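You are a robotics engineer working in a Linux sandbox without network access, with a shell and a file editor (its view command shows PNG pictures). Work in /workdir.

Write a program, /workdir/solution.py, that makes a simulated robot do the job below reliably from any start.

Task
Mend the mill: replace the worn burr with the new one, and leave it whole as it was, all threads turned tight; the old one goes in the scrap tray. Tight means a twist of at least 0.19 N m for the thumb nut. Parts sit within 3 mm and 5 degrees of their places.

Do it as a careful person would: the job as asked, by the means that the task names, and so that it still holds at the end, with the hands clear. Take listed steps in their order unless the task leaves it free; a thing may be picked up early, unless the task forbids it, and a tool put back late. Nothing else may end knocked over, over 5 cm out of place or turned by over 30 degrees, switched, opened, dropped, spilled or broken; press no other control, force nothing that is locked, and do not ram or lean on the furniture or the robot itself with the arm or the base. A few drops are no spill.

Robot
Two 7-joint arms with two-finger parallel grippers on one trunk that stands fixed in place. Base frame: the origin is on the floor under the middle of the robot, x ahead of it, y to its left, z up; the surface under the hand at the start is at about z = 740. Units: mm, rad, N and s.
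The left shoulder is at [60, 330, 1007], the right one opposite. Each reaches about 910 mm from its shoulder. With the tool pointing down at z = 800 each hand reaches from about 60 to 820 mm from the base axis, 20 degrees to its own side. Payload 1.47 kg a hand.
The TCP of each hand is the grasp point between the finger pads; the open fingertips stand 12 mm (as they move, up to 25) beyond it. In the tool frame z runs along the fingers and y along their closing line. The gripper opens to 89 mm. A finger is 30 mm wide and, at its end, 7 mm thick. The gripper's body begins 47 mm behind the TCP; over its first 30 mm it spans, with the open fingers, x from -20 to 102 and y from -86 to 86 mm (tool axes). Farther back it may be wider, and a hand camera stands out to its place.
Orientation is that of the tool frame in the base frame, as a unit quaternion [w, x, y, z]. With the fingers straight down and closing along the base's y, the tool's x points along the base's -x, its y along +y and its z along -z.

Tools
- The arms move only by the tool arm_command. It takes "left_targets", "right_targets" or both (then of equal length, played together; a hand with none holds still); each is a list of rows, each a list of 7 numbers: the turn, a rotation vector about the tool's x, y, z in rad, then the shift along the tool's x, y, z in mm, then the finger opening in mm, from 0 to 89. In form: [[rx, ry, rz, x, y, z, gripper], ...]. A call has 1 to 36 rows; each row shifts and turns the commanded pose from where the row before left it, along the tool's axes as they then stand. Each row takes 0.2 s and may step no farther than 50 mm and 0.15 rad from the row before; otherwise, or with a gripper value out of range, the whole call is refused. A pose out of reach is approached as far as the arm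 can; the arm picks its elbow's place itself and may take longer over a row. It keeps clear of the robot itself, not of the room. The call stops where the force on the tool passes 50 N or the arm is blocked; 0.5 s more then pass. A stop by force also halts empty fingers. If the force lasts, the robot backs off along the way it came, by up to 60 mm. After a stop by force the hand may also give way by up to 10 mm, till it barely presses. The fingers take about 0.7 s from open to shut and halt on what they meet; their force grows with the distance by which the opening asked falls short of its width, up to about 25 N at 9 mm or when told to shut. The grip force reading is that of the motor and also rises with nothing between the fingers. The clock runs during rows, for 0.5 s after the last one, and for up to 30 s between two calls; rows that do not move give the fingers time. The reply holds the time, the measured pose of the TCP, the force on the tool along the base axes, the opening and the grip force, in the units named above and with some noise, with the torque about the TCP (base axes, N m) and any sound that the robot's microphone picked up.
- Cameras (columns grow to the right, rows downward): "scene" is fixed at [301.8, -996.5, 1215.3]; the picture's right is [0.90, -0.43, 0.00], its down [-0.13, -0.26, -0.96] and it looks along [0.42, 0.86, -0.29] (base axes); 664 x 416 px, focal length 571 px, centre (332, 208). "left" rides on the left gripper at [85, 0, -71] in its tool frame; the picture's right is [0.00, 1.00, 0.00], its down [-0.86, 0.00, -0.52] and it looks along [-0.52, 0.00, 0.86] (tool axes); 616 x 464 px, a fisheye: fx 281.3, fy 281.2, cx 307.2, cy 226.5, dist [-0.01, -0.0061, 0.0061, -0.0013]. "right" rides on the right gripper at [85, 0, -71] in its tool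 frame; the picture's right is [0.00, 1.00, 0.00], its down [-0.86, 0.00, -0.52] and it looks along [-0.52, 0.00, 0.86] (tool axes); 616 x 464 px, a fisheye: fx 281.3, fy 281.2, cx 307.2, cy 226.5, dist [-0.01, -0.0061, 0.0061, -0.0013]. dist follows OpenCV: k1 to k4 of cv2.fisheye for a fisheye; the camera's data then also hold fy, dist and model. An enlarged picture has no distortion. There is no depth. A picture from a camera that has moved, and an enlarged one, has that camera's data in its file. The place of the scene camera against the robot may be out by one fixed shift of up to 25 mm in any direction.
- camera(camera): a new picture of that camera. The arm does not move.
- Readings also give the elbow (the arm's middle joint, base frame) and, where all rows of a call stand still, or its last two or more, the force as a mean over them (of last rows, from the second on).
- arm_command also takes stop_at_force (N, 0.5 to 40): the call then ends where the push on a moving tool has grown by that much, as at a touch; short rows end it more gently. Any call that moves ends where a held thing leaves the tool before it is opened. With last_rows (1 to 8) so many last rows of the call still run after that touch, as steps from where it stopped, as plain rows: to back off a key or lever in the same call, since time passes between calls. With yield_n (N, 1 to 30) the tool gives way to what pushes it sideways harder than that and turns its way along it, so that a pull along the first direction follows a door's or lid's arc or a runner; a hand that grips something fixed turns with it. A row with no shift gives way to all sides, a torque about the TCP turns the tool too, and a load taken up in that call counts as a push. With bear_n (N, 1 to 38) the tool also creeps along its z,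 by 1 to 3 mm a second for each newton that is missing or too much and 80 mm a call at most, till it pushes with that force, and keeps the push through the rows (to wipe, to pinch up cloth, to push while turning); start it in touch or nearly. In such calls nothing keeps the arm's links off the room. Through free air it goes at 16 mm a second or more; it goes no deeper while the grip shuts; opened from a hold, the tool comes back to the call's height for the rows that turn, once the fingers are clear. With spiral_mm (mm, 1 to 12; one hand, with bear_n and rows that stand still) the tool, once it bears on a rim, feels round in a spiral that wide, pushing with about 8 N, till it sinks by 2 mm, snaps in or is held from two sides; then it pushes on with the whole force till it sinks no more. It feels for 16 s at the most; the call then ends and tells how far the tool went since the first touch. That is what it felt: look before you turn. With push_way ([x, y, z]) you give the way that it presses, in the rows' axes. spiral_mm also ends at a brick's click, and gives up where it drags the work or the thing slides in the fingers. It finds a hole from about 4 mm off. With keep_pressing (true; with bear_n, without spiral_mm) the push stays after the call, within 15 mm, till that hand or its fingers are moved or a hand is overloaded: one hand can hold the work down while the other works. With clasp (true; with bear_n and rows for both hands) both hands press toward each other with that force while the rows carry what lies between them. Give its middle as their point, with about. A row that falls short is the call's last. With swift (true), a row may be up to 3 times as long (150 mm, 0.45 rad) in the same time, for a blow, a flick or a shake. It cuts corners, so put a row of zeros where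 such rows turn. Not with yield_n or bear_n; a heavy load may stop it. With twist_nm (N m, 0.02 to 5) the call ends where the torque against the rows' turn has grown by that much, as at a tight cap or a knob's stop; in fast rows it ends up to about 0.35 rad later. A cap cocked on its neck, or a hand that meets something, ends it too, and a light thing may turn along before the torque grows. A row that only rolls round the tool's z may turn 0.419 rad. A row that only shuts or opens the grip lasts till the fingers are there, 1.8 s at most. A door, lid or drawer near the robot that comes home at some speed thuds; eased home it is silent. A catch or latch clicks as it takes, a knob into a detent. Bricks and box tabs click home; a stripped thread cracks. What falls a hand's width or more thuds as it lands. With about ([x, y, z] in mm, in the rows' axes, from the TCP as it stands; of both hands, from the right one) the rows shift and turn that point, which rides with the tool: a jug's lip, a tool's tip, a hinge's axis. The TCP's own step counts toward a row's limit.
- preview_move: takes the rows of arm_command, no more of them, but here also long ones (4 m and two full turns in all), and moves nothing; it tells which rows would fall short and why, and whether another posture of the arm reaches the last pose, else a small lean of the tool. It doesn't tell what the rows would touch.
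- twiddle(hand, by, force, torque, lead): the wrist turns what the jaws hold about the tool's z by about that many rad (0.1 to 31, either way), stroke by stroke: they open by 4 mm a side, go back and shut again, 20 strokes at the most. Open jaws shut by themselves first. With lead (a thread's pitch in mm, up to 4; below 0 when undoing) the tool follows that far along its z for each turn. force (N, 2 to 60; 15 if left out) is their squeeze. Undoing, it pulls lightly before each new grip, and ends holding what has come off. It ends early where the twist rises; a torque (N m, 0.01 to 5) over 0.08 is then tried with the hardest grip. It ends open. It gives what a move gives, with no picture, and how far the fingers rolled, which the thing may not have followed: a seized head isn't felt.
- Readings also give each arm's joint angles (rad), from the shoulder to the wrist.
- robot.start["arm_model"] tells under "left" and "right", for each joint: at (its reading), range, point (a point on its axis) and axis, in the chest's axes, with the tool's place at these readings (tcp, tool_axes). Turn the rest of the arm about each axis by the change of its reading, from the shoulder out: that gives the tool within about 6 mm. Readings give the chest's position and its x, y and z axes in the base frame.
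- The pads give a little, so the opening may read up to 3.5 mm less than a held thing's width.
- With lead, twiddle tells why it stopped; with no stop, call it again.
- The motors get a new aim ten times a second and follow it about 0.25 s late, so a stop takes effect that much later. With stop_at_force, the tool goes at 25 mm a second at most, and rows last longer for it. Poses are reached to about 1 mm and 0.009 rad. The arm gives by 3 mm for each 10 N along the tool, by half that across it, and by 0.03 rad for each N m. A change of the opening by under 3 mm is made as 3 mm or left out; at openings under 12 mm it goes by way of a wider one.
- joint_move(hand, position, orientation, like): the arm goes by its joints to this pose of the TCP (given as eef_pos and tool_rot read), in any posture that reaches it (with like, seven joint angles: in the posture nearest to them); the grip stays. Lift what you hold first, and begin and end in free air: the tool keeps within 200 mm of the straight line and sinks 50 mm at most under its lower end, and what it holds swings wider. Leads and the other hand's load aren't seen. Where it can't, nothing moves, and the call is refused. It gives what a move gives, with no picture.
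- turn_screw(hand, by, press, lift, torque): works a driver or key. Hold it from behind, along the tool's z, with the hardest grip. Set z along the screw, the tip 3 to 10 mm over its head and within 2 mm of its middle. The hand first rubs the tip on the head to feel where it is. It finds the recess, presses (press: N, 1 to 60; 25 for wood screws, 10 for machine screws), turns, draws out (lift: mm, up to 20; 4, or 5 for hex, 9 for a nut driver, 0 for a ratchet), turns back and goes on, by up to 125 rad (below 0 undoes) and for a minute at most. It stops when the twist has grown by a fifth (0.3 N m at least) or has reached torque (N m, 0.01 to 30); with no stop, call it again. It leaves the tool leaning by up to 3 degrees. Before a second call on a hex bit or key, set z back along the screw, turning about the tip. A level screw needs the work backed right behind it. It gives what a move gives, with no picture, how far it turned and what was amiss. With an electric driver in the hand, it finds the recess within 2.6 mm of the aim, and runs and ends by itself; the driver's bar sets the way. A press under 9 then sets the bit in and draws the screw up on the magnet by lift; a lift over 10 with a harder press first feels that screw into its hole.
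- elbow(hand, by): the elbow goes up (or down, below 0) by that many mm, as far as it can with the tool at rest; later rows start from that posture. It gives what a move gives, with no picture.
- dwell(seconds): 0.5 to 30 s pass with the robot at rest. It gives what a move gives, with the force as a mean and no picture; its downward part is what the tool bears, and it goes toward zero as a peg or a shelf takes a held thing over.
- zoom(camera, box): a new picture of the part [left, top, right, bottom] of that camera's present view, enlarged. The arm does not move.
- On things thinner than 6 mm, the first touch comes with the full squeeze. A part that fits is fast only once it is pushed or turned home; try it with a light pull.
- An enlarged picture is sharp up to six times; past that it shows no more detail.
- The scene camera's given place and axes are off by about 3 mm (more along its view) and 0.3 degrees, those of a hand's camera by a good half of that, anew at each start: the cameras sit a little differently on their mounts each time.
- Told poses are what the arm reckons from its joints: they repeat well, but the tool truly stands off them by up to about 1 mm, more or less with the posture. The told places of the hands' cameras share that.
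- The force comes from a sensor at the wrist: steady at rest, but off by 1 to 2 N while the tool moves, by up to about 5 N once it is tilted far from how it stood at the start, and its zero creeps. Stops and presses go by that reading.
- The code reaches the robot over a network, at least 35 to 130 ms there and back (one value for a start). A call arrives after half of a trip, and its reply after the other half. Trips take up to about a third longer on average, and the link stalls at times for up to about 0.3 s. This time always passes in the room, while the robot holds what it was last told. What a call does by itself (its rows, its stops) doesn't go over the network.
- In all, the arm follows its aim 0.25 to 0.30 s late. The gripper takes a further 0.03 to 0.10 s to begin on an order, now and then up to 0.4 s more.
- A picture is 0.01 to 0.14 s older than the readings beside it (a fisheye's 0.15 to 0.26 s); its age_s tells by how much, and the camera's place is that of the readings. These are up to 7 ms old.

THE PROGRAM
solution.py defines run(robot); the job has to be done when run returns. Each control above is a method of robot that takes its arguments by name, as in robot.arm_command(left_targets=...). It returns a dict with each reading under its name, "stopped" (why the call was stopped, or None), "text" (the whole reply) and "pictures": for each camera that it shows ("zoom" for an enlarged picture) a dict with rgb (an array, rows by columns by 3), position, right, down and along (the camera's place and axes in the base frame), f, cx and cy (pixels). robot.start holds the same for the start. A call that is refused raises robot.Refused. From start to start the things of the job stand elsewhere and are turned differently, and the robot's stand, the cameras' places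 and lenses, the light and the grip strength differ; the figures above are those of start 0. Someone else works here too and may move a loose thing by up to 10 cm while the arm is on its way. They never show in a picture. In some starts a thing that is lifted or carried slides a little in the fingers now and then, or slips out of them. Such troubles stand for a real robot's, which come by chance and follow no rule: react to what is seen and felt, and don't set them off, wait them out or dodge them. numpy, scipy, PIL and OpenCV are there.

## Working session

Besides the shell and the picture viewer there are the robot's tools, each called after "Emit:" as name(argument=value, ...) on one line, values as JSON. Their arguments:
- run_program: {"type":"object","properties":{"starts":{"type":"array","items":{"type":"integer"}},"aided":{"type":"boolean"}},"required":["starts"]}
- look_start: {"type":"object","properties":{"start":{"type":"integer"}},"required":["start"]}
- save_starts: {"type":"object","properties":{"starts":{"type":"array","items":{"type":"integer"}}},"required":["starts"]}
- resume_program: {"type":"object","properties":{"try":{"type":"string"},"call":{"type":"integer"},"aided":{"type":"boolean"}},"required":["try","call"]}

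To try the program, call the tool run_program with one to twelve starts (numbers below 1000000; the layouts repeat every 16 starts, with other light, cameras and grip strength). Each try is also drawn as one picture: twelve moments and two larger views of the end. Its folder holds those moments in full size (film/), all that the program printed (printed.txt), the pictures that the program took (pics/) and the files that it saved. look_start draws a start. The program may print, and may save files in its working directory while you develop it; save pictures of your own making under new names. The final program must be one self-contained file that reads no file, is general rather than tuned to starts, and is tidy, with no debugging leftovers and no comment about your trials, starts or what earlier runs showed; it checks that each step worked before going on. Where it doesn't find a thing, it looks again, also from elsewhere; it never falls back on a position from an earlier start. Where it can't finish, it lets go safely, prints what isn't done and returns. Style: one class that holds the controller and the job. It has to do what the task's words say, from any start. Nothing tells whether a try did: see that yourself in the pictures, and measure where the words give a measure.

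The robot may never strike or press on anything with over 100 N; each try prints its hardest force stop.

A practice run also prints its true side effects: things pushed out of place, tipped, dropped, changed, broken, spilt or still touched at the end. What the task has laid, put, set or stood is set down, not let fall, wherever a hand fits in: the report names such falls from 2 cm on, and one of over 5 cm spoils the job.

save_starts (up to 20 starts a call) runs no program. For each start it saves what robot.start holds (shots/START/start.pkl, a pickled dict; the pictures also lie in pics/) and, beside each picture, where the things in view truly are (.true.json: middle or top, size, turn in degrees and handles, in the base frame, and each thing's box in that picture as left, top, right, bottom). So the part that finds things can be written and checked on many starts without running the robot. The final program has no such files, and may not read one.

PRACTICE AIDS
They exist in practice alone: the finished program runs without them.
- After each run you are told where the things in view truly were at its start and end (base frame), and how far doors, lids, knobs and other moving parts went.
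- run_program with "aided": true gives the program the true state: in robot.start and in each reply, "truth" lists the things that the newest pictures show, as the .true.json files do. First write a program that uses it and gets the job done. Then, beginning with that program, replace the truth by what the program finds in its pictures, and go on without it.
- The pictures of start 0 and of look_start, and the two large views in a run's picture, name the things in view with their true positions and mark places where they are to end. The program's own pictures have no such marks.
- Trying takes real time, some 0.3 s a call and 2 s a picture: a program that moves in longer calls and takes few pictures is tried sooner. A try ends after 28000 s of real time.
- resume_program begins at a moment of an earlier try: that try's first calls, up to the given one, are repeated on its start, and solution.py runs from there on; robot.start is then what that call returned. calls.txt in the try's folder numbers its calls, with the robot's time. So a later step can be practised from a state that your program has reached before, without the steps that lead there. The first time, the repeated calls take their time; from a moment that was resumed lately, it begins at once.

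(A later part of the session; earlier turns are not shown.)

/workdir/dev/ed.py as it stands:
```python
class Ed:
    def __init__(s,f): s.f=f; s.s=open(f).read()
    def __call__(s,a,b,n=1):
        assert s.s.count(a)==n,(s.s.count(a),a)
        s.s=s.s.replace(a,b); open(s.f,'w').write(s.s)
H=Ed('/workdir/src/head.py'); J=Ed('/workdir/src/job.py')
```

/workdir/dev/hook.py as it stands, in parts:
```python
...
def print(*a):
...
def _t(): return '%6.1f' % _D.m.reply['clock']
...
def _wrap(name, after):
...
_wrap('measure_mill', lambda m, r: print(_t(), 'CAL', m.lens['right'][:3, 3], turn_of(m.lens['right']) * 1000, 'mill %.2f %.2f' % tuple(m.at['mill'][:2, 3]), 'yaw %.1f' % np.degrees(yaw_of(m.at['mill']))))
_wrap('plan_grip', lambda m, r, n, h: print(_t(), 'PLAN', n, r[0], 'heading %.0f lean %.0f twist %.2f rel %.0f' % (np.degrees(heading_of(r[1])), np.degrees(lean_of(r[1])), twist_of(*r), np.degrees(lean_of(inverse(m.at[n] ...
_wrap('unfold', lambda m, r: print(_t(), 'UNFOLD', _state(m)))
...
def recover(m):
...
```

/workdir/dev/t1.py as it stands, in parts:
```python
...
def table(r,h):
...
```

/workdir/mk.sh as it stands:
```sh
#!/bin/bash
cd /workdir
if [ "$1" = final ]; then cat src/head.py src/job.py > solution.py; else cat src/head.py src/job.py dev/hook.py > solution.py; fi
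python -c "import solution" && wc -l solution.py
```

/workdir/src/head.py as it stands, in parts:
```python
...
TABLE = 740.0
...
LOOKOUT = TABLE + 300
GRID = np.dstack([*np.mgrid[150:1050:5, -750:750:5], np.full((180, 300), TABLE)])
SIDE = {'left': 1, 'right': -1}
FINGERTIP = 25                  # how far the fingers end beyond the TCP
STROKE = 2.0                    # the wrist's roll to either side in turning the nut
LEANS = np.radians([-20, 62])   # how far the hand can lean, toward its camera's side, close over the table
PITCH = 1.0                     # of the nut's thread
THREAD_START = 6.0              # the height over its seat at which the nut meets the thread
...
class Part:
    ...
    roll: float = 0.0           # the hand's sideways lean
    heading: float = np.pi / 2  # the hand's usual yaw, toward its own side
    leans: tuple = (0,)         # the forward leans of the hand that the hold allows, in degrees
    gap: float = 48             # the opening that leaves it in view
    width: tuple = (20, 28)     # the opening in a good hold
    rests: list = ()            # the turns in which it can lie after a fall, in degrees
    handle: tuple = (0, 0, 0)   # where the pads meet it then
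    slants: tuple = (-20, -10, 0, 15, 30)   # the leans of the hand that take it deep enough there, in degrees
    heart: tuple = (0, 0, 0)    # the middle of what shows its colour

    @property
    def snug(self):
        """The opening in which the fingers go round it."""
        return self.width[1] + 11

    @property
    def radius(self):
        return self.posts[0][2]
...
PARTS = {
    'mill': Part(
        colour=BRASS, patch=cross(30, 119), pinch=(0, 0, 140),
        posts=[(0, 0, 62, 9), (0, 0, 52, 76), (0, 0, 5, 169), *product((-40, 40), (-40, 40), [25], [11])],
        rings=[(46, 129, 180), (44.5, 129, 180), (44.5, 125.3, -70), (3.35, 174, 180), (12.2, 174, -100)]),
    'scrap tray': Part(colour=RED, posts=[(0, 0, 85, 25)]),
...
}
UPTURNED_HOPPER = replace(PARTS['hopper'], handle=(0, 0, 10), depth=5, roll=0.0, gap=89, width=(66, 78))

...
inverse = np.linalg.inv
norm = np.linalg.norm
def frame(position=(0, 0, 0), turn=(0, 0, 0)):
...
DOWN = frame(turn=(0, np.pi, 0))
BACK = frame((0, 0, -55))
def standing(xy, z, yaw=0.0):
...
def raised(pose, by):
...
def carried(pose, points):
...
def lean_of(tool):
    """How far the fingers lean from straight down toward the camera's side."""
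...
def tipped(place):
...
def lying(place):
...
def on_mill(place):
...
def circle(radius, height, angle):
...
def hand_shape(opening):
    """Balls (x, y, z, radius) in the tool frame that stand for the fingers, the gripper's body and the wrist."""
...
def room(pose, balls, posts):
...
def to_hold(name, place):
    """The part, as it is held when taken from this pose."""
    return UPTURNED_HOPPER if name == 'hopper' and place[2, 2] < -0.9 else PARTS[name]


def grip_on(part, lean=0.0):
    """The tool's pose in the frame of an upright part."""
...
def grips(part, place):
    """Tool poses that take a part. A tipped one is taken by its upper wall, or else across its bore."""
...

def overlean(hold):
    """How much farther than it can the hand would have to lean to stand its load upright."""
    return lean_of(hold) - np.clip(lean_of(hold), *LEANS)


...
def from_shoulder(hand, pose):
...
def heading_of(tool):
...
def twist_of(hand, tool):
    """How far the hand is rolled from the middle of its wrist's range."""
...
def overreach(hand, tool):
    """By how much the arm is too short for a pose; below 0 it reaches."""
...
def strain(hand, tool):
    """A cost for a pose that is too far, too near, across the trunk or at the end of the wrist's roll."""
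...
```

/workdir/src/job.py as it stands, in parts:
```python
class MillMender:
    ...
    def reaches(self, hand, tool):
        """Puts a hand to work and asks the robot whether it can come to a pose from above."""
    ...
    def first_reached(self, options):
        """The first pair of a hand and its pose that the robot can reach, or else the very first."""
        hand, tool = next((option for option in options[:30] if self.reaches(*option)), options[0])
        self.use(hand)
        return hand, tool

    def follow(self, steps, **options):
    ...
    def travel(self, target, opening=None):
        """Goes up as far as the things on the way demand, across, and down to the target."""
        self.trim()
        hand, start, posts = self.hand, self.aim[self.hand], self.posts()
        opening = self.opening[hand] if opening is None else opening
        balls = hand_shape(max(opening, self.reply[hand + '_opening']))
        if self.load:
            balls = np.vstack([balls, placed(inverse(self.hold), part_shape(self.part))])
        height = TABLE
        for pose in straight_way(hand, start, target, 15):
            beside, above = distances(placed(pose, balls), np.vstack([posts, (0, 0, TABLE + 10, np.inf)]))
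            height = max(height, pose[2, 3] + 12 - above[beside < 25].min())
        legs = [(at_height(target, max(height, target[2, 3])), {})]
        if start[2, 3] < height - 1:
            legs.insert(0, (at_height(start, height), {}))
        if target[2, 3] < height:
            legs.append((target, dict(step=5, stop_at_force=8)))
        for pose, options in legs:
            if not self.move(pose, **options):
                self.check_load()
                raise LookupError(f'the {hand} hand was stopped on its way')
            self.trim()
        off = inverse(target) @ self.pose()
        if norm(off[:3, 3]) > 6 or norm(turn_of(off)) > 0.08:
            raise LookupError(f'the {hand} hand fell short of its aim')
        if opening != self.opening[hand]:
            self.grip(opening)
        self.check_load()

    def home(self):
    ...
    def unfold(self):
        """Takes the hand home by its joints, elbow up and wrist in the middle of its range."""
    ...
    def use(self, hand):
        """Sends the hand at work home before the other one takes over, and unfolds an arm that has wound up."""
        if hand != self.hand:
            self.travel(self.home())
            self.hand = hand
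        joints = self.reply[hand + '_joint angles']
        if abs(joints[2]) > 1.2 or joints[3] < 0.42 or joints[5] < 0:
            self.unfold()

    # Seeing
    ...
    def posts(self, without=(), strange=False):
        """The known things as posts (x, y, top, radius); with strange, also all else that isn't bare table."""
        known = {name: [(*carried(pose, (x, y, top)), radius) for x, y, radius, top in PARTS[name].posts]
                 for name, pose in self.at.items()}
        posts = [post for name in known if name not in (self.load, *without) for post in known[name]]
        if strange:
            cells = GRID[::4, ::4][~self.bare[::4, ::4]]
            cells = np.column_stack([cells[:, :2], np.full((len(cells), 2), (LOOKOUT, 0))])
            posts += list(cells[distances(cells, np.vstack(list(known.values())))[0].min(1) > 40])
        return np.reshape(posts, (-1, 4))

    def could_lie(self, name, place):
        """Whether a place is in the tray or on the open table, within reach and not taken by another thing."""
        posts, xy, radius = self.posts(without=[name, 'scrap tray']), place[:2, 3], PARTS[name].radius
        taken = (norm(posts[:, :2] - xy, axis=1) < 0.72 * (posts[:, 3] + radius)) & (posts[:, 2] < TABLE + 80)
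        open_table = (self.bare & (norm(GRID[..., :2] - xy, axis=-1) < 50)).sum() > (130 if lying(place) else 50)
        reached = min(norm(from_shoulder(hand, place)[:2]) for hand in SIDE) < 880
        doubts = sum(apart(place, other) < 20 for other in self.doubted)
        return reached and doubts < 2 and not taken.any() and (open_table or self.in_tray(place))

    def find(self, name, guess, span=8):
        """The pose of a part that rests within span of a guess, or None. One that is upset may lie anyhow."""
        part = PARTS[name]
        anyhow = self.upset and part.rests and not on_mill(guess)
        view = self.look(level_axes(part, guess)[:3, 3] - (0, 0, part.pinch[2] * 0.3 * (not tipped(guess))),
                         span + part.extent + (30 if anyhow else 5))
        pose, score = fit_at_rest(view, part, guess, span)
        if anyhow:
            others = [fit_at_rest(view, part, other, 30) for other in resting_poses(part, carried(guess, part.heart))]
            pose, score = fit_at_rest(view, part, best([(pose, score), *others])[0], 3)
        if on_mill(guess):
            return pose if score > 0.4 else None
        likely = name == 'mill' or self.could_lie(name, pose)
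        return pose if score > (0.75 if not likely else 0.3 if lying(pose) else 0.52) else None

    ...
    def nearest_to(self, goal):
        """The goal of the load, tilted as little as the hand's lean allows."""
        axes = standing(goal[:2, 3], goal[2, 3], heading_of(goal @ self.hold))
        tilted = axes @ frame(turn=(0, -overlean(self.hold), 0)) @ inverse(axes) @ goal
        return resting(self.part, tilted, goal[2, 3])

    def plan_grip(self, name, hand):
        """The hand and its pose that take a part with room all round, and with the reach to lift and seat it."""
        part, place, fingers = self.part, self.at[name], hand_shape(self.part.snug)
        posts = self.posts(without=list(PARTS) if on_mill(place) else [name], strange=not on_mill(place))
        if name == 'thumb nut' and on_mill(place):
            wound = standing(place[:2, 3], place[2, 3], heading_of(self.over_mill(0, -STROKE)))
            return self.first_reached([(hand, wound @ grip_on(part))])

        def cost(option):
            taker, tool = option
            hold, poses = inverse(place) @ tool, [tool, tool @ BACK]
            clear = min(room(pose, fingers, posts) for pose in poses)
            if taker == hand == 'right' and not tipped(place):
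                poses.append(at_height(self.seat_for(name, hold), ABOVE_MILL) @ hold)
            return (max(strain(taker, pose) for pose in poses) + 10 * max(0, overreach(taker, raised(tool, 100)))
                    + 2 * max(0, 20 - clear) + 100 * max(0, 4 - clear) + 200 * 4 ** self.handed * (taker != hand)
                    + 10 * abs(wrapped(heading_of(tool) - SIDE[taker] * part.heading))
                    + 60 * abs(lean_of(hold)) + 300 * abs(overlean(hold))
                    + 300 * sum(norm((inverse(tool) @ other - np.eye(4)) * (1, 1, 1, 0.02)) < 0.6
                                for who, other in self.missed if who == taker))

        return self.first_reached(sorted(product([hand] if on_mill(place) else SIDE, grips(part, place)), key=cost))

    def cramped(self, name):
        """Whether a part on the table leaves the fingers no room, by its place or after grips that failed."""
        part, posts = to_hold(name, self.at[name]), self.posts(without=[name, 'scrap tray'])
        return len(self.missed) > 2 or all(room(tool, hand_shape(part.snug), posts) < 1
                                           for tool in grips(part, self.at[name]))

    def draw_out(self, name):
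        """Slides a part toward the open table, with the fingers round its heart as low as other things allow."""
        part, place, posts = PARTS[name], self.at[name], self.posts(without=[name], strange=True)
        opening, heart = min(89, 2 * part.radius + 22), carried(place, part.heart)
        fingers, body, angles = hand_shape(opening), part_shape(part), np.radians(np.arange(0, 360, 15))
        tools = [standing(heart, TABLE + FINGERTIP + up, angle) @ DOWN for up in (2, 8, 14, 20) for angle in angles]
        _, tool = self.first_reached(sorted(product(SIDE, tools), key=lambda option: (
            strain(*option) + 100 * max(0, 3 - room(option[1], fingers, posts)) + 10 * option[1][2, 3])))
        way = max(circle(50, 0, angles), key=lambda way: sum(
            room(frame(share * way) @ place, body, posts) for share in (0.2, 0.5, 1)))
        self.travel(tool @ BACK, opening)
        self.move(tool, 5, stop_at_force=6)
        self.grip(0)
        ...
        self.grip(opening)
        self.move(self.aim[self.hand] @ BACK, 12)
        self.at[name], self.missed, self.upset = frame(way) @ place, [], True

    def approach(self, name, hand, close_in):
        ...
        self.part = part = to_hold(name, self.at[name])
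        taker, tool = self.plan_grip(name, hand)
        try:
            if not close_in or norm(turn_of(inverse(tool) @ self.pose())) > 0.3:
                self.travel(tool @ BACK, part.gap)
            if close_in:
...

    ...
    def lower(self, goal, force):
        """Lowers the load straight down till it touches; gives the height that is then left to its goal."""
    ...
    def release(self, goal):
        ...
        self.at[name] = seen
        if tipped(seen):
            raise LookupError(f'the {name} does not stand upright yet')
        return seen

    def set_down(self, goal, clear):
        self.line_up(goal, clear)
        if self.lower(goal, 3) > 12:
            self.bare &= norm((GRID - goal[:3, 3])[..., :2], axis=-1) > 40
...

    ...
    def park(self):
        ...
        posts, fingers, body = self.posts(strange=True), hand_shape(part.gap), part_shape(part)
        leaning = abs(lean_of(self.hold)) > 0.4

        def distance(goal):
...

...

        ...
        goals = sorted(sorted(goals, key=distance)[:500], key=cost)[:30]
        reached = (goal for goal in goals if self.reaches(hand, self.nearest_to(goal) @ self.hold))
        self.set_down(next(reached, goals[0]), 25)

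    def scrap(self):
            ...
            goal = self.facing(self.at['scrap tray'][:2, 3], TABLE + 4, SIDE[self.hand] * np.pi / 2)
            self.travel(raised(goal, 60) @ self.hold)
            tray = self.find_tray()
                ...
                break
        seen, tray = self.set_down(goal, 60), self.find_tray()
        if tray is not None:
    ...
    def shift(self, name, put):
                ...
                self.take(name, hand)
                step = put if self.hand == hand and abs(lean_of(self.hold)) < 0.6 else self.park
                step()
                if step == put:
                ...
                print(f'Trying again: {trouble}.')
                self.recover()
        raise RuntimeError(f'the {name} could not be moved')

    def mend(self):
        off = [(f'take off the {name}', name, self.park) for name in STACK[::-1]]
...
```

View /workdir/pics/s1.png

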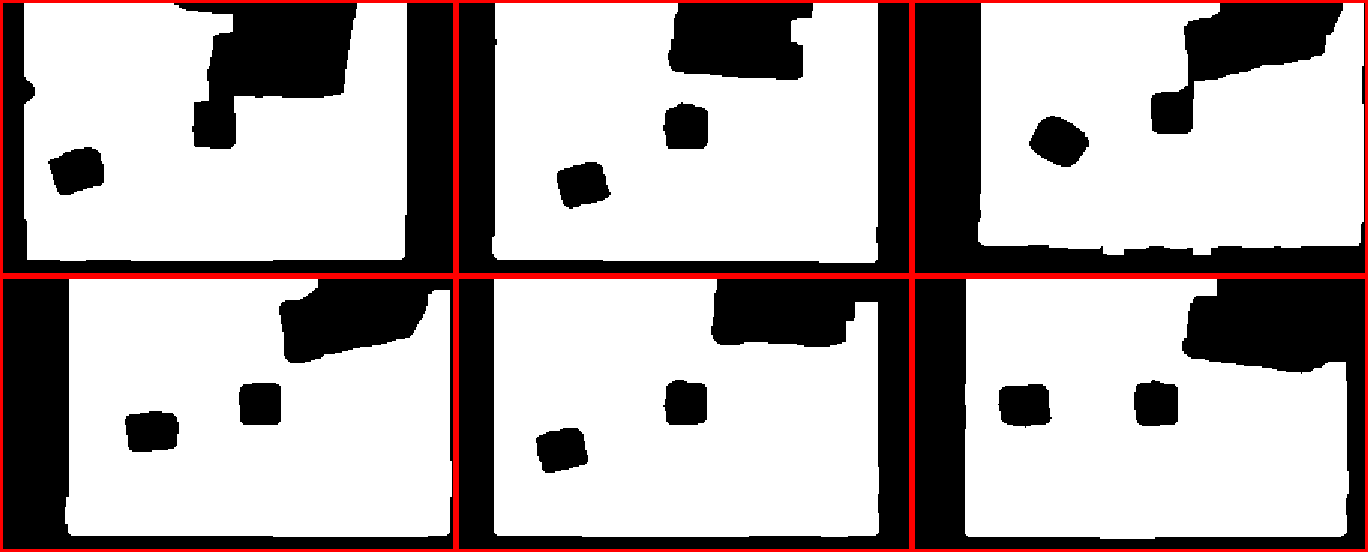

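```bash
cd /workdir && rm -rf src_v3 && cp -r src src_v3 && cat > dev/p1.py <<'EOF'
from ed import *
# sway of the hand as a field of the part
H("""LEANS = np.radians([-20, 62])   # how far the hand can lean, toward its camera's side, close over the table
""", "")
H("""    heart: tuple = (0, 0, 0)    # the middle of what shows its colour
""", """    sway: tuple = (-20, 62)     # how far the hand leans toward its camera's side to stand it up again, in degrees
    heart: tuple = (0, 0, 0)    # the middle of what shows its colour
""")
H("""UPTURNED_HOPPER = replace(""", """FALLEN_SCRAP = replace(PARTS['worn burr'], sway=(0, 0))
UPTURNED_HOPPER = replace(""")
H("""    return UPTURNED_HOPPER if name""", """    if name == 'worn burr' and lying(place):
        return FALLEN_SCRAP
    return UPTURNED_HOPPER if name""")
H('''def overlean(hold):
    """How much farther than it can the hand would have to lean to stand its load upright."""
    return lean_of(hold) - np.clip(lean_of(hold), *LEANS)
''', '''def overlean(part, hold):
    """How much farther than it may the hand would have to lean to stand its load upright."""
    return lean_of(hold) - np.clip(lean_of(hold), *np.radians(part.sway))
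''')
J('''        axes = standing(goal[:2, 3], goal[2, 3], heading_of(goal @ self.hold))
        tilted = axes @ frame(turn=(0, -overlean(self.hold), 0)) @ inverse(axes) @ goal
''', '''        axes = frame(carried(goal, self.part.heart), (0, 0, heading_of(goal @ self.hold)))
        tilted = axes @ frame(turn=(0, -overlean(self.part, self.hold), 0)) @ inverse(axes) @ goal
''')
J("300 * abs(overlean(hold))", "300 * abs(overlean(part, hold))")
J("leaning = abs(lean_of(self.hold)) > 0.4\n", "leaning = abs(lean_of(self.hold) - overlean(part, self.hold)) > 0.3\n")
J("""        if tipped(seen):
            raise""", """        if tipped(seen) and name != 'worn burr':
            raise""")
J("""                step = put if self.hand == hand and abs(lean_of(self.hold)) < 0.6 else self.park
""", """                ready = self.hand == hand and (put == self.scrap or abs(lean_of(self.hold)) < 0.6)
                step = put if ready else self.park
""")
J("self.travel(raised(goal, 60) @ self.hold)", "self.travel(raised(self.nearest_to(goal), 40) @ self.hold)")
J("self.set_down(goal, 60)", "self.set_down(goal, 40)")
J("if self.lower(goal, 3) > 12:", "if self.lower(goal, 3) > (40 if abs(lean_of(self.hold)) > 0.6 else 12):")
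# unfolding
J('''        """Sends the hand at work home before the other one takes over, and unfolds an arm that has wound up."""
        if hand != self.hand:
            self.travel(self.home())
            self.hand = hand
        joints = self.reply[hand + '_joint angles']
        if abs(joints[2]) > 1.2 or joints[3] < 0.42 or joints[5] < 0:
            self.unfold()
''', '''        """Unfolds an arm that has wound up, and sends the hand at work home before the other one takes over."""
        joints = self.reply[self.hand + '_joint angles']
        if abs(joints[2]) > 1.2 or joints[3] < 0.42 or joints[5] < 0:
            self.unfold()
        if hand != self.hand:
            self.travel(self.home())
            self.hand = hand
            self.use(hand)
''')
J("""            self.recover()
            self.travel(self.home())
""", """            self.recover()
            self.use(self.hand)
            self.travel(self.home())
""")
# nothing within reach
J('''        """The first pair of a hand and its pose that the robot can reach, or else the very first."""
        hand, tool = next((option for option in options[:30] if self.reaches(*option)), options[0])
        self.use(hand)
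        return hand, tool
''', '''        """The first pair of a hand and its pose that the robot can reach."""
        for hand, tool in options[:30]:
            if self.reaches(hand, tool):
                return hand, tool
        raise LookupError('no hand reaches the place')
''')
J('''    def plan_grip(self, name, hand):
        """The hand and its pose that take a part with room all round, and with the reach to lift and seat it."""
''', '''    def plan_grips(self, name, hand):
        """Pairs of a hand and its pose that take a part; first those with room all round and reach to seat it."""
''')
J("return self.first_reached([(hand, wound @ grip_on(part))])", "return [(hand, wound @ grip_on(part))]")
J("return self.first_reached(sorted(product([hand] if on_mill(place) else SIDE, grips(part, place)), key=cost))",
  "return sorted(product([hand] if on_mill(place) else SIDE, grips(part, place)), key=cost)")
J("""        taker, tool = self.plan_grip(name, hand)
        try:
""", """        options = self.plan_grips(name, hand)
        taker, tool = options[0]
        try:
            taker, tool = self.first_reached(options)
""")
J("""        reached = (goal for goal in goals if self.reaches(hand, self.nearest_to(goal) @ self.hold))
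""", """        reached = (goal for goal in goals if self.reaches(hand, self.nearest_to(goal) @ self.hold))
""")
# strange things
J("""            cells = GRID[::4, ::4][~self.bare[::4, ::4]]
            cells = np.column_stack([cells[:, :2], np.full((len(cells), 2), (LOOKOUT, 0))])
""", """            tops = np.where(np.maximum.accumulate(self.bare), LOOKOUT - 40, TABLE)
            cells = np.dstack([GRID[..., :2], tops, 0 * tops])[::4, ::4][~self.bare[::4, ::4]]
""")
J('''        """The known things as posts (x, y, top, radius); with strange, also all else that isn't bare table."""
''', '''        """The known things as posts (x, y, top, radius).

        With strange, also all else that isn't bare table: tall on the table, and flat before its edge.
        """
''')
J("self.aim[self.hand], self.posts()\n", "self.aim[self.hand], self.posts(strange=self.upset)\n")
# where a part could lie
J("""        posts, xy, radius = self.posts(without=[name, 'scrap tray']), place[:2, 3], PARTS[name].radius
        taken = (norm(posts[:, :2] - xy, axis=1) < 0.72 * (posts[:, 3] + radius))""",
"""        part, posts = PARTS[name], self.posts(without=[name, 'scrap tray'])
        xy = carried(place, (0, 0, part.heart[2]))[:2]
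        taken = (norm(posts[:, :2] - xy, axis=1) < 0.55 * (posts[:, 3] + part.radius))""")
J("return pose if score > (0.75 if not likely else 0.3 if lying(pose) else 0.52) else None",
  "return pose if score + 0.23 * likely > (0.53 if lying(pose) else 0.75) else None")
# drawing out
J('''        """Whether a part on the table leaves the fingers no room, by its place or after grips that failed."""
        part, posts = to_hold(name, self.at[name]), self.posts(without=[name, 'scrap tray'])
        return len(self.missed) > 2 or all(room(tool, hand_shape(part.snug), posts) < 1
                                           for tool in grips(part, self.at[name]))
''', '''        """Whether a part on the table leaves the fingers no room or is too far, by its place or after failed grips."""
        part, posts = to_hold(name, self.at[name]), self.posts(without=[name, 'scrap tray'])
        return len(self.missed) > 2 or all(room(tool, hand_shape(part.snug), posts) < 1 or overreach(hand, tool) > 20
                                           for hand, tool in product(SIDE, grips(part, self.at[name])))
''')
J('''        tools = [standing(heart, TABLE + FINGERTIP + up, angle) @ DOWN for up in (2, 8, 14, 20) for angle in angles]
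        _, tool = self.first_reached(sorted(product(SIDE, tools), key=lambda option: (
            strain(*option) + 100 * max(0, 3 - room(option[1], fingers, posts)) + 10 * option[1][2, 3])))
        way = max(circle(50, 0, angles), key=lambda way: sum(
            room(frame(share * way) @ place, body, posts) for share in (0.2, 0.5, 1)))
        self.travel(tool @ BACK, opening)
''', '''        tools = [standing(heart, TABLE + up + 15 * np.sin(lean), angle) @ DOWN @ frame(turn=(0, lean, 0))
                 @ frame((0, 0, -FINGERTIP)) for up, lean, angle in product((2, 8, 14, 20), (0, 0.3, 0.6), angles)]
        self.missed = []
        hand, tool = self.first_reached(sorted(product(SIDE, tools), key=lambda option: (
            strain(*option) + 100 * max(0, 3 - room(option[1], fingers, posts)) + 10 * option[1][2, 3])))
        way = max(circle(50, 0, angles), key=lambda way: sum(
            min(40, room(there, body, posts)) - 0.5 * max(0, norm(from_shoulder(hand, there)[:2]) - 600)
            for there in (frame(share * way) @ place for share in (0.2, 0.5, 1))))
        self.travel(tool @ BACK, opening)
''')
J("self.at[name], self.missed, self.upset = frame(way) @ place, [], True", "self.at[name], self.upset = frame(way) @ place, True")
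K=Ed('/workdir/dev/hook.py')
K("""_wrap('plan_grip', lambda m, r, n, h: print(_t(), 'PLAN', n, r[0], 'heading %.0f lean %.0f twist %.2f rel %.0f' % (np.degrees(heading_of(r[1])), np.degrees(lean_of(r[1])), twist_of(*r), np.degrees(lean_of(inverse(m.at[n]) @ r[1])))))""",
"""_wrap('first_reached', lambda m, r, o: print(_t(), 'PLAN', r[0], 'no %d' % [id(x[1]) for x in o].index(id(r[1])), 'heading %.0f lean %.0f twist %.2f' % (np.degrees(heading_of(r[1])), np.degrees(lean_of(r[1])), twist_of(*r)), r[1][:3, 3]))""")
EOF
cd dev && PYTHONPATH=. python p1.py && cd .. && ./mk.sh && awk 'length>120' src/*.py; cat mki.sh dev/inject.py; cat dev/sum.sh
```

```text
1378 solution.py
#!/bin/bash
cd /workdir; (cat src/head.py src/job.py dev/hook.py; echo "SCENARIOS = $1"; cat dev/inject.py) > solution.py; python -c "import solution" && wc -l solution.py


# ---- dev: injected drops ----
_LAY = {655: 0, 709: 1, 736: 2, 534: 3, 667: 4, 749: 5, 443: 6, 607: 7, 591: 8, 821: 9, 630: 11, 662: 12, 627: 13, 641: 14, 615: 15}
_SCEN = SCENARIOS
class _I: todo = None; count = {}
_take = MillMender.take
def take(m, name, hand):
    _take(m, name, hand)
    if _I.todo is None:
        x = [t for t in m.robot.start['truth'] if t['name'] == 'new burr']
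        x = int(round(x[0]['centre'][0] if x else _D.T['new burr']['centre'][0]))
        _I.todo = list(_SCEN.get(_LAY.get(x, 10), []))
    _I.count[name] = _I.count.get(name, 0) + 1
    if _I.todo and _I.todo[0][0] == name and _I.count[name] >= _I.todo[0][1]:
        _, _, where, z, turn = _I.todo.pop(0)
        xy = m.at['mill'][:2, 3] + where
        goal = m.facing(xy, z, -PARTS[name].heading)
        m.travel(raised(goal, 10) @ m.hold)
        m.move(frame(goal[:3, 3], np.radians(turn)) @ frame(-goal[:3, 3]) @ goal @ m.hold)
        m.grip(70); m.call('dwell', seconds=2); m.grip(0)
        print('DROPPED', name, _true(name)[1]['centre'], _true(name)[1]['yaw'], _true(name)[1]['tilt'])
        m.check_load()
MillMender.take = take
#!/bin/bash
# summary of runs with prefix $1, pattern $2
for d in /workdir/runs/$1_*; do echo "== $(basename $d)"; grep -E "${2:-SLID|MOVED|LOST|HEARD|END|SHORT|HARD|LEFT|spiral|far burr|Error}" $d/printed.txt | sed 's/ z \[[^]]*\]//; s/stopped in row/STOP/; s/hand): the force on the tool changed.*//' | cut -c1-${3:-230}; done
```

```bash
cd /workdir && for d in runs/035_* runs/036_* runs/037_* runs/038_*; do echo "$(basename $d) $(grep -c PREVIEW $d/log.txt) $(awk '/PREVIEW/{n++; if(n>m)m=n} !/PREVIEW/{n=0} END{print m+0}' $d/log.txt)"; done | column -c 200; grep -h "Trying" runs/030_*/printed.txt runs/031_*/printed.txt runs/035_*/printed.txt | sort | uniq -c | sort -rn
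```

```text
     20 Trying again: the new burr is not where it was.
     16 Trying again: the worn burr is not in the fingers.
     14 Trying again: the right hand fell short of its aim.
      9 Trying again: the fingers touched something on their way to the new burr.
      7 Trying again: the crank is not in the fingers.
      6 Trying again: the thumb nut is not in the fingers.
      6 Trying again: the new burr is not in the fingers.
      6 Trying again: the fingers touched something on their way to the worn burr.
      5 Trying again: the hopper is not in the fingers.
      4 Trying again: the thumb nut does not stand upright yet.
      3 Trying again: the crank is not where it was.
      2 Trying again: the worn burr is not where it was.
      1 Trying again: the worn burr has swung round in the fingers.
      1 Trying again: the hopper is not where it was.
      1 Trying again: something is in the way under the hopper.bash: column: command not found
```

```bash
cd /workdir && for d in runs/035_* runs/036_* runs/037_* runs/038_*; do echo -n "$(basename $d) $(grep -c PREVIEW $d/log.txt) $(awk '/PREVIEW/{n++; if(n>m)m=n} !/PREVIEW/{n=0} END{print m+0}' $d/log.txt); "; done; echo; for d in runs/030_* runs/031_* runs/035_*; do echo "$(basename $d): $(grep -h 'Trying\|Stopped' $d/printed.txt | cut -c15-60 | uniq -c | tr -s ' ' | tr '\n' '|')"; done
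```

```text
035_start43 0 0; 035_start52 0 0; 035_start59 3 1; 035_start62 0 0; 035_start63 0 0; 035_start64 0 0; 035_start65 0 0; 035_start66 0 0; 035_start67 0 0; 035_start68 0 0; 035_start69 0 0; 035_start70 0 0; 036_start59 0 0; 037_start0 0 0; 037_start1 67 5; 037_start10 2 1; 037_start11 4 1; 037_start2 0 0; 037_start3 5 2; 037_start4 0 0; 037_start5 0 0; 037_start6 149 11; 037_start7 21 2; 037_start8 0 0; 037_start9 0 0; 038_start10 450 30; 038_start11 0 0; 038_start12 1 1; 038_start13 0 0; 038_start14 0 0; 038_start15 1 1; 038_start3 0 0; 038_start4 0 0; 038_start5 0 0; 038_start6 2 1; 038_start7 9 8; 038_start8 0 0; 
030_start36:  1 the worn burr is not in the fingers.| 1 the worn burr is not where it was.|
030_start4:  1 the new burr is not in the fingers.|
030_start41: 
030_start42: 
030_start43:  1 the worn burr is not in the fingers.| 1 the new burr is not in the fingers.| 3 the right hand fell short of its aim.| 1 the new burr is not where it was.| 10 the right hand fell short of its aim.| 1 ew burr could not be moved. Not done: fit the |
030_start44: 
030_start45: 
030_start46:  2 the hopper is not in the fingers.|
030_start47:  1 the worn burr is not in the fingers.| 1 the new burr is not where it was.|
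030_start48:  1 the crank is not where it was.| 2 the crank is not in the fingers.|
030_start49:  1 the worn burr is not in the fingers.|
030_start50:  1 the worn burr is not where it was.|
031_start43:  1 the worn burr is not in the fingers.| 1 the hopper is not in the fingers.| 1 the right hand fell short of its aim.| 1 the hopper is not where it was.| 1 opper could not be moved. Not done: fit the ho|
031_start51:  1 the thumb nut is not in the fingers.| 1 the thumb nut does not stand upright yet.| 1 the thumb nut is not in the fingers.| 1 the thumb nut does not stand upright yet.|
031_start52:  1 the new burr is not in the fingers.| 14 the new burr is not where it was.| 1 ew burr could not be moved. Not done: fit the |
031_start53: 
031_start54:  5 the worn burr is not in the fingers.|
031_start55: 
031_start56:  2 the crank is not in the fingers.|
031_start57:  1 the worn burr is not in the fingers.| 1 the thumb nut is not in the fingers.| 1 the thumb nut does not stand upright yet.|
031_start58: 
031_start59:  1 the hopper is not in the fingers.| 1 the worn burr is not in the fingers.| 1 the hopper is not in the fingers.| 1 opper is nowhere to be seen. Not done: fit the|
031_start60: 
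031_start61: 
035_start43: 
035_start52:  1 the worn burr is not in the fingers.| 4 the fingers touched something on their way to | 1 the worn burr is not in the fingers.| 2 the fingers touched something on their way to | 1 the worn burr has swung round in the fingers.| 2 the worn burr is not in the fingers.|
035_start59:  2 the new burr is not in the fingers.| 1 the fingers touched something on their way to | 1 the new burr is not where it was.| 2 the fingers touched something on their way to | 1 the new burr is not in the fingers.| 6 the fingers touched something on their way to | 2 the new burr is not where it was.| 1 ew burr could not be moved. Not done: fit the |
035_start62: 
035_start63:  1 the thumb nut is not in the fingers.|
035_start64:  2 the thumb nut is not in the fingers.| 1 the thumb nut does not stand upright yet.|
035_start65: 
035_start66:  1 the crank is not where it was.|
035_start67: 
035_start68: 
035_start69:  1 the crank is not where it was.|
035_start70:  1 something is in the way under the hopper.| 1 the new burr is not where it was.| 3 the crank is not in the fingers.|
```

```bash
cd /workdir && ./mki.sh "{0: [('worn burr',1,(-120,60),815,(60,0,0))], 1: [('worn burr',1,(-90,-130),815,(-60,0,0))], 2: [('worn burr',1,(-130,0),815,(0,-58,0))], 3: [('new burr',1,(60,120),800,(0,-55,0))], 4: [('worn burr',1,(20,130),815,(0,-58,0))], 5: [('new burr',1,(70,-110),800,(0,-55,0))], 6: [('worn burr',1,(-100,90),815,(-60,0,0)), ('new burr',1,(-110,-60),815,(60,0,0))], 7: [('new burr',1,(90,100),800,(0,-55,0))], 8: [('worn burr',1,(0,-130),815,(60,0,0))], 9: [('new burr',1,(0,125),810,(-58,0,0))], 10: [('worn burr',1,(60,110),800,(0,-55,0))], 11: [('new burr',1,(-115,0),815,(0,-58,0))]}"
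```

```text
1403 solution.py
```

Emit:
run_program(starts=[0,1,2,3,4,5,6,7,8,9,10,11], aided=true)

```text
start 0: the program ran to its end; ended at 642 s after 382 calls; force stops 0; side effects: none; picture: runs/039_start0/film.png
truly, at the start (base frame, mm): new burr middle [655.0, -271.0, 763.0], turned -21.0 degrees; brass hopper middle [680.0, -110.0, 839.0], turned -90.0 degrees; mill crank middle [680.0, -153.0, 902.0], turned -90.0 degrees; thumb nut middle [680.0, -110.0, 905.0], turned -90.0 degrees; worn burr middle [680.0, -110.0, 828.0], turned -90.0 degrees; scrap top [583.0, 268.0, 744.0], turned -121.0 degrees
truly, at the end (base frame, mm): new burr middle [680.0, -110.0, 828.0], turned -18.0 degrees; brass hopper middle [680.0, -109.0, 839.0], turned -93.0 degrees; mill crank middle [680.0, -153.0, 902.0], turned -91.0 degrees; thumb nut middle [680.0, -110.0, 905.0], turned -26.0 degrees; worn burr middle [583.0, 268.0, 761.0], turned 141.0 degrees; scrap top [583.0, 268.0, 744.0], turned -121.0 degrees; scrap tray middle [583.0, 268.0, 752.0], turned -121.0 degrees
 124.1 MOVED thumb nut [680.0, -110.0, 911.0] -> [ 681. -108.  920.] 23.0 0
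DROPPED worn burr [558.0, 34.0, 757.0] 131.0 107
Trying again: the worn burr is not in the fingers.
 486.8 MOVED thumb nut [522.0, -101.0, 749.0] -> [ 485. -145.  748.] -23.0 0
Trying again: the thumb nut is not where it was.
The mill is mended.

start 1: the program ran to its end; ended at 644 s after 372 calls; force stops 0; side effects: none; picture: runs/039_start1/film.png
truly, at the start (base frame, mm): new burr middle [709.0, -311.0, 763.0], turned 55.0 degrees; brass hopper middle [630.0, -110.0, 839.0], turned -90.0 degrees; mill crank middle [630.0, -153.0, 902.0], turned -90.0 degrees; thumb nut middle [630.0, -110.0, 905.0], turned -90.0 degrees; worn burr middle [630.0, -110.0, 828.0], turned -90.0 degrees; scrap top [536.0, 254.0, 744.0], turned -85.0 degrees; scrap tray middle [536.0, 254.0, 752.0], turned -85.0 degrees
truly, at the end (base frame, mm): new burr middle [630.0, -110.0, 828.0], turned 126.0 degrees; brass hopper middle [631.0, -111.0, 839.0], turned -91.0 degrees; mill crank middle [630.0, -153.0, 902.0], turned -91.0 degrees; thumb nut middle [630.0, -110.0, 905.0], turned -12.0 degrees; worn burr middle [538.0, 259.0, 761.0], turned -41.0 degrees; scrap top [536.0, 254.0, 744.0], turned -85.0 degrees; scrap tray middle [536.0, 254.0, 752.0], turned -85.0 degrees
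DROPPED worn burr [551.0, -328.0, 757.0] 138.0 107
Trying again: the worn burr is not in the fingers.
The mill is mended.

start 2: the program ran to its end; ended at 844 s after 459 calls; force stops 0; side effects: none; picture: runs/039_start2/film.png
truly, at the start (base frame, mm): new burr middle [736.0, -70.0, 763.0], turned -176.0 degrees; brass hopper middle [630.0, -10.0, 839.0], turned -90.0 degrees; mill crank middle [630.0, -53.0, 902.0], turned -90.0 degrees; thumb nut middle [630.0, -10.0, 905.0], turned -90.0 degrees; worn burr middle [630.0, -10.0, 828.0], turned -90.0 degrees; scrap top [476.0, 398.0, 744.0], turned -76.0 degrees; scrap tray middle [476.0, 398.0, 752.0], turned -76.0 degrees
truly, at the end (base frame, mm): new burr middle [630.0, -10.0, 828.0], turned -162.0 degrees; brass hopper middle [629.0, -9.0, 839.0], turned -89.0 degrees; mill crank middle [630.0, -53.0, 902.0], turned -90.0 degrees; thumb nut middle [630.0, -10.0, 905.0], turned -156.0 degrees; worn burr middle [481.0, 392.0, 767.0], turned 153.0 degrees; scrap top [477.0, 398.0, 744.0], turned -76.0 degrees; scrap tray middle [477.0, 398.0, 752.0], turned -76.0 degrees
 257.3 MOVED thumb nut [475.0, -2.0, 748.0] -> [396.  39. 752.] 105.0 90
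DROPPED worn burr [500.0, -8.0, 763.0] 155.0 0
Trying again: the worn burr is not in the fingers.
Trying again: the worn burr is not in the fingers.
Trying again: the thumb nut does not stand upright yet.
Trying again: the right hand fell short of its aim.
The mill is mended.

start 3: the program ran to its end; ended at 607 s after 368 calls; force stops 0; side effects: none; picture: runs/039_start3/film.png
truly, at the start (base frame, mm): new burr middle [534.0, -170.0, 763.0], turned 54.0 degrees; brass hopper middle [630.0, -60.0, 839.0], turned -90.0 degrees; mill crank middle [630.0, -103.0, 902.0], turned -90.0 degrees; thumb nut middle [630.0, -60.0, 905.0], turned -90.0 degrees; worn burr middle [630.0, -60.0, 828.0], turned -90.0 degrees; scrap top [622.0, 381.0, 744.0], turned -87.0 degrees
truly, at the end (base frame, mm): new burr middle [630.0, -61.0, 828.0], turned 55.0 degrees; brass hopper middle [630.0, -61.0, 839.0], turned -68.0 degrees; mill crank middle [630.0, -103.0, 902.0], turned -91.0 degrees; thumb nut middle [630.0, -60.0, 905.0], turned -58.0 degrees; worn burr middle [620.0, 374.0, 767.0], turned -90.0 degrees; scrap top [622.0, 381.0, 744.0], turned -87.0 degrees; scrap tray middle [622.0, 381.0, 752.0], turned -87.0 degrees; leaflet middle [865.0, -378.0, 873.0], turned -97.0 degrees
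Trying again: the right hand fell short of its aim.
The mill is mended.

start 4: the program ran to its end; ended at 677 s after 400 calls; force stops 0; side effects: none; picture: runs/039_start4/film.png
truly, at the start (base frame, mm): new burr middle [667.0, -224.0, 763.0], turned 15.0 degrees; brass hopper middle [630.0, -10.0, 839.0], turned -90.0 degrees; mill crank middle [630.0, -53.0, 902.0], turned -90.0 degrees; thumb nut middle [630.0, -10.0, 905.0], turned -90.0 degrees; worn burr middle [630.0, -10.0, 828.0], turned -90.0 degrees; scrap top [562.0, 375.0, 744.0], turned -68.0 degrees
truly, at the end (base frame, mm): new burr middle [630.0, -10.0, 828.0], turned 17.0 degrees; brass hopper middle [630.0, -9.0, 839.0], turned -91.0 degrees; mill crank middle [629.0, -53.0, 902.0], turned -91.0 degrees; thumb nut middle [630.0, -10.0, 905.0], turned -59.0 degrees; worn burr middle [561.0, 374.0, 767.0], turned -89.0 degrees; scrap top [562.0, 375.0, 744.0], turned -68.0 degrees; scrap tray middle [562.0, 375.0, 752.0], turned -68.0 degrees; leaflet middle [873.0, -258.0, 873.0], turned -96.0 degrees
Trying again: the worn burr is not in the fingers.
Trying again: the right hand fell short of its aim.
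 456.2 MOVED mill crank [475.0, -142.0, 759.0] -> [ 427. -165.  759.] -102.0 0
 457.4 MOVED mill crank [427.0, -165.0, 759.0] -> [ 397. -180.  759.] -112.0 0
Trying again: the crank is not where it was.
The mill is mended.

start 5: the program ran to its end; ended at 608 s after 366 calls; force stops 0; side effects: none; picture: runs/039_start5/film.png
truly, at the start (base frame, mm): new burr middle [749.0, -268.0, 763.0], turned 0.0 degrees; brass hopper middle [630.0, -60.0, 839.0], turned -90.0 degrees; mill crank middle [630.0, -103.0, 902.0], turned -90.0 degrees; thumb nut middle [630.0, -60.0, 905.0], turned -90.0 degrees; worn burr middle [630.0, -60.0, 828.0], turned -90.0 degrees; scrap top [596.0, 277.0, 744.0], turned -113.0 degrees
truly, at the end (base frame, mm): new burr middle [630.0, -60.0, 828.0], turned 7.0 degrees; brass hopper middle [629.0, -61.0, 839.0], turned -93.0 degrees; mill crank middle [630.0, -103.0, 902.0], turned -91.0 degrees; thumb nut middle [630.0, -60.0, 905.0], turned -76.0 degrees; worn burr middle [598.0, 272.0, 767.0], turned -90.0 degrees; scrap top [596.0, 277.0, 744.0], turned -113.0 degrees; scrap tray middle [596.0, 277.0, 752.0], turned -113.0 degrees
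 271.4 MOVED worn burr [500.0, 72.0, 763.0] -> [422.  22. 763.] -90.0 0
Trying again: the worn burr is not where it was.
Trying again: the new burr is not in the fingers.
The mill is mended.

start 6: the program ran to its end; ended at 895 s after 517 calls; force stops 0; side effects: none; picture: runs/039_start6/film.png
truly, at the start (base frame, mm): new burr middle [443.0, -148.0, 763.0], turned -129.0 degrees; brass hopper middle [630.0, -60.0, 839.0], turned -90.0 degrees; mill crank middle [630.0, -103.0, 902.0], turned -90.0 degrees; thumb nut middle [630.0, -60.0, 905.0], turned -90.0 degrees; worn burr middle [630.0, -60.0, 828.0], turned -90.0 degrees; scrap top [628.0, 373.0, 744.0], turned -125.0 degrees
truly, at the end (base frame, mm): new burr middle [630.0, -60.0, 828.0], turned 61.0 degrees; brass hopper middle [630.0, -60.0, 839.0], turned -90.0 degrees; mill crank middle [630.0, -103.0, 902.0], turned -91.0 degrees; thumb nut middle [630.0, -60.0, 905.0], turned 11.0 degrees; worn burr middle [635.0, 359.0, 761.0], turned -1.0 degrees; scrap top [633.0, 370.0, 744.0], turned -123.0 degrees; scrap tray middle [633.0, 370.0, 752.0], turned -123.0 degrees; leaflet middle [827.0, -311.0, 873.0], turned -84.0 degrees
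Trying again: the hopper is not in the fingers.
 300.8 MOVED thumb nut [475.0, -22.0, 748.0] -> [491. -19. 748.] 23.0 0
DROPPED worn burr [392.0, -22.0, 757.0] -69.0 107
Trying again: the worn burr is not in the fingers.
Trying again: the worn burr is not in the fingers.
DROPPED new burr [512.0, -84.0, 757.0] 131.0 107
Trying again: the new burr is not in the fingers.
 575.3 MOVED new burr [474.0, -396.0, 764.0] -> [ 475. -389.  757.] -50.0 107
Trying again: the new burr does not stand upright yet.
 630.6 MOVED new burr [476.0, -397.0, 772.0] -> [ 474. -405.  763.] 63.0 0
The mill is mended.

start 7: the program ran to its end; ended at 910 s after 495 calls; force stops 0; side effects: none; picture: runs/039_start7/film.png
truly, at the start (base frame, mm): new burr middle [607.0, -302.0, 763.0], turned -10.0 degrees; brass hopper middle [630.0, -110.0, 839.0], turned -90.0 degrees; mill crank middle [630.0, -153.0, 902.0], turned -90.0 degrees; thumb nut middle [630.0, -110.0, 905.0], turned -90.0 degrees; worn burr middle [630.0, -110.0, 828.0], turned -90.0 degrees; scrap top [619.0, 211.0, 744.0], turned -101.0 degrees
truly, at the end (base frame, mm): new burr middle [630.0, -110.0, 828.0], turned -18.0 degrees; brass hopper middle [631.0, -110.0, 839.0], turned -95.0 degrees; mill crank middle [630.0, -153.0, 902.0], turned -91.0 degrees; thumb nut middle [630.0, -110.0, 905.0], turned -38.0 degrees; worn burr middle [620.0, 212.0, 767.0], turned -90.0 degrees; scrap top [619.0, 211.0, 744.0], turned -101.0 degrees; scrap tray middle [619.0, 211.0, 752.0], turned -101.0 degrees; leaflet middle [833.0, -307.0, 873.0], turned -85.0 degrees
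Trying again: the thumb nut is not in the fingers.
Trying again: the thumb nut does not stand upright yet.
Trying again: the right hand fell short of its aim.
Trying again: the crank is not in the fingers.
Trying again: the crank is not in the fingers.
The mill is mended.

start 8: the program ran to its end; ended at 425 s after 280 calls; force stops 0; side effects: none; picture: runs/039_start8/film.png
truly, at the start (base frame, mm): new burr middle [591.0, -83.0, 763.0], turned 66.0 degrees; brass hopper middle [630.0, 40.0, 839.0], turned -90.0 degrees; mill crank middle [630.0, -3.0, 902.0], turned -90.0 degrees; thumb nut middle [630.0, 40.0, 905.0], turned -90.0 degrees; worn burr middle [630.0, 40.0, 828.0], turned -90.0 degrees; scrap top [431.0, 402.0, 744.0], turned -85.0 degrees
truly, at the end (base frame, mm): new burr middle [591.0, -83.0, 763.0], turned 66.0 degrees; brass hopper middle [400.0, 174.0, 770.0], turned -89.0 degrees; mill crank middle [476.0, -93.0, 759.0], turned -90.0 degrees; thumb nut middle [476.0, 50.0, 748.0], turned -59.0 degrees; worn burr middle [661.0, -24.0, 761.0], turned 8.0 degrees; scrap top [431.0, 402.0, 744.0], turned -85.0 degrees; scrap tray middle [431.0, 402.0, 752.0], turned -85.0 degrees; leaflet middle [856.0, -214.0, 873.0], turned -76.0 degrees
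DROPPED worn burr [661.0, -24.0, 761.0] 8.0 96
Trying again: the worn burr is not in the fingers.
Stopped: the worn burr is nowhere to be seen. Not done: take off the worn burr, put the worn burr in the scrap tray, fit the new burr, fit the hopper, fit the crank, fit the thumb nut.

start 9: the program ran to its end; ended at 807 s after 480 calls; force stops 0; side effects: none; picture: runs/039_start9/film.png
truly, at the start (base frame, mm): new burr middle [821.0, -169.0, 763.0], turned -142.0 degrees; brass hopper middle [680.0, -160.0, 839.0], turned -90.0 degrees; mill crank middle [680.0, -203.0, 902.0], turned -90.0 degrees; thumb nut middle [680.0, -160.0, 905.0], turned -90.0 degrees; worn burr middle [680.0, -160.0, 828.0], turned -90.0 degrees; scrap top [522.0, 212.0, 744.0], turned -84.0 degrees; scrap tray middle [522.0, 212.0, 752.0], turned -84.0 degrees
truly, at the end (base frame, mm): new burr middle [680.0, -160.0, 828.0], turned 163.0 degrees; brass hopper middle [680.0, -159.0, 839.0], turned -93.0 degrees; mill crank middle [680.0, -203.0, 902.0], turned -91.0 degrees; thumb nut middle [680.0, -160.0, 905.0], turned -21.0 degrees; worn burr middle [524.0, 208.0, 767.0], turned -90.0 degrees; scrap top [522.0, 212.0, 744.0], turned -84.0 degrees; scrap tray middle [522.0, 212.0, 752.0], turned -84.0 degrees; leaflet middle [889.0, -519.0, 873.0], turned -79.0 degrees
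 286.5 MOVED worn burr [423.0, -150.0, 763.0] -> [ 480. -206.  763.] -91.0 0
Trying again: the worn burr is not in the fingers.
DROPPED new burr [564.0, -151.0, 757.0] 1.0 107
Trying again: the new burr is not in the fingers.
 423.3 MOVED new burr [565.0, -152.0, 757.0] -> [ 566. -102.  760.] 2.0 107
 489.2 MOVED new burr [624.0, -471.0, 764.0] -> [ 627. -464.  757.] 165.0 107
Trying again: the new burr does not stand upright yet.
 542.0 MOVED new burr [625.0, -473.0, 772.0] -> [ 623. -476.  763.] 165.0 0
The mill is mended.

start 10: the program ran to its end; ended at 896 s after 501 calls; force stops 0; side effects: none; picture: runs/039_start10/film.png
truly, at the start (base frame, mm): new burr middle [582.0, -264.0, 763.0], turned -148.0 degrees; brass hopper middle [630.0, -10.0, 839.0], turned -90.0 degrees; mill crank middle [630.0, -53.0, 902.0], turned -90.0 degrees; thumb nut middle [630.0, -10.0, 905.0], turned -90.0 degrees; worn burr middle [630.0, -10.0, 828.0], turned -90.0 degrees; scrap top [573.0, 317.0, 744.0], turned -138.0 degrees; scrap tray middle [573.0, 317.0, 752.0], turned -138.0 degrees
truly, at the end (base frame, mm): new burr middle [630.0, -10.0, 828.0], turned -149.0 degrees; brass hopper middle [630.0, -10.0, 839.0], turned -91.0 degrees; mill crank middle [630.0, -53.0, 902.0], turned -90.0 degrees; thumb nut middle [630.0, -10.0, 905.0], turned 59.0 degrees; worn burr middle [573.0, 315.0, 761.0], turned -177.0 degrees; scrap top [573.0, 317.0, 744.0], turned -138.0 degrees; scrap tray middle [573.0, 317.0, 752.0], turned -138.0 degrees; leaflet middle [892.0, -369.0, 873.0], turned -103.0 degrees
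Trying again: the right hand fell short of its aim.
Trying again: the worn burr is not in the fingers.
Trying again: the crank is not in the fingers.
 525.9 MOVED mill crank [479.0, -107.0, 759.0] -> [448. -91. 759.] -86.0 0
 527.1 MOVED mill crank [448.0, -91.0, 759.0] -> [407. -70. 759.] -102.0 0
Trying again: the crank is not where it was.
Trying again: the thumb nut is not in the fingers.
 655.3 MOVED thumb nut [433.0, 66.0, 761.0] -> [417. 118. 749.] 140.0 180
Trying again: the thumb nut does not stand upright yet.
The mill is mended.

start 11: the program ran to its end; ended at 764 s after 450 calls; force stops 0; side effects: none; picture: runs/039_start11/film.png
truly, at the start (base frame, mm): new burr middle [630.0, -239.0, 763.0], turned -140.0 degrees; brass hopper middle [680.0, -110.0, 839.0], turned -90.0 degrees; mill crank middle [680.0, -153.0, 902.0], turned -90.0 degrees; thumb nut middle [680.0, -110.0, 905.0], turned -90.0 degrees; worn burr middle [680.0, -110.0, 828.0], turned -90.0 degrees; scrap top [603.0, 367.0, 744.0], turned -120.0 degrees
truly, at the end (base frame, mm): new burr middle [680.0, -110.0, 828.0], turned -161.0 degrees; brass hopper middle [679.0, -110.0, 839.0], turned -104.0 degrees; mill crank middle [680.0, -153.0, 902.0], turned -90.0 degrees; thumb nut middle [680.0, -110.0, 905.0], turned 15.0 degrees; worn burr middle [605.0, 361.0, 767.0], turned -90.0 degrees; scrap top [603.0, 367.0, 744.0], turned -120.0 degrees; scrap tray middle [603.0, 367.0, 752.0], turned -120.0 degrees
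Trying again: the scrap tray is not where it was.
 409.9 MOVED thumb nut [528.0, -99.0, 748.0] -> [510. -84. 748.] 33.0 0
DROPPED new burr [546.0, -112.0, 763.0] -161.0 0
Trying again: the new burr is not in the fingers.
Trying again: the hopper is not in the fingers.
Trying again: the crank is not in the fingers.
The mill is mended.
```

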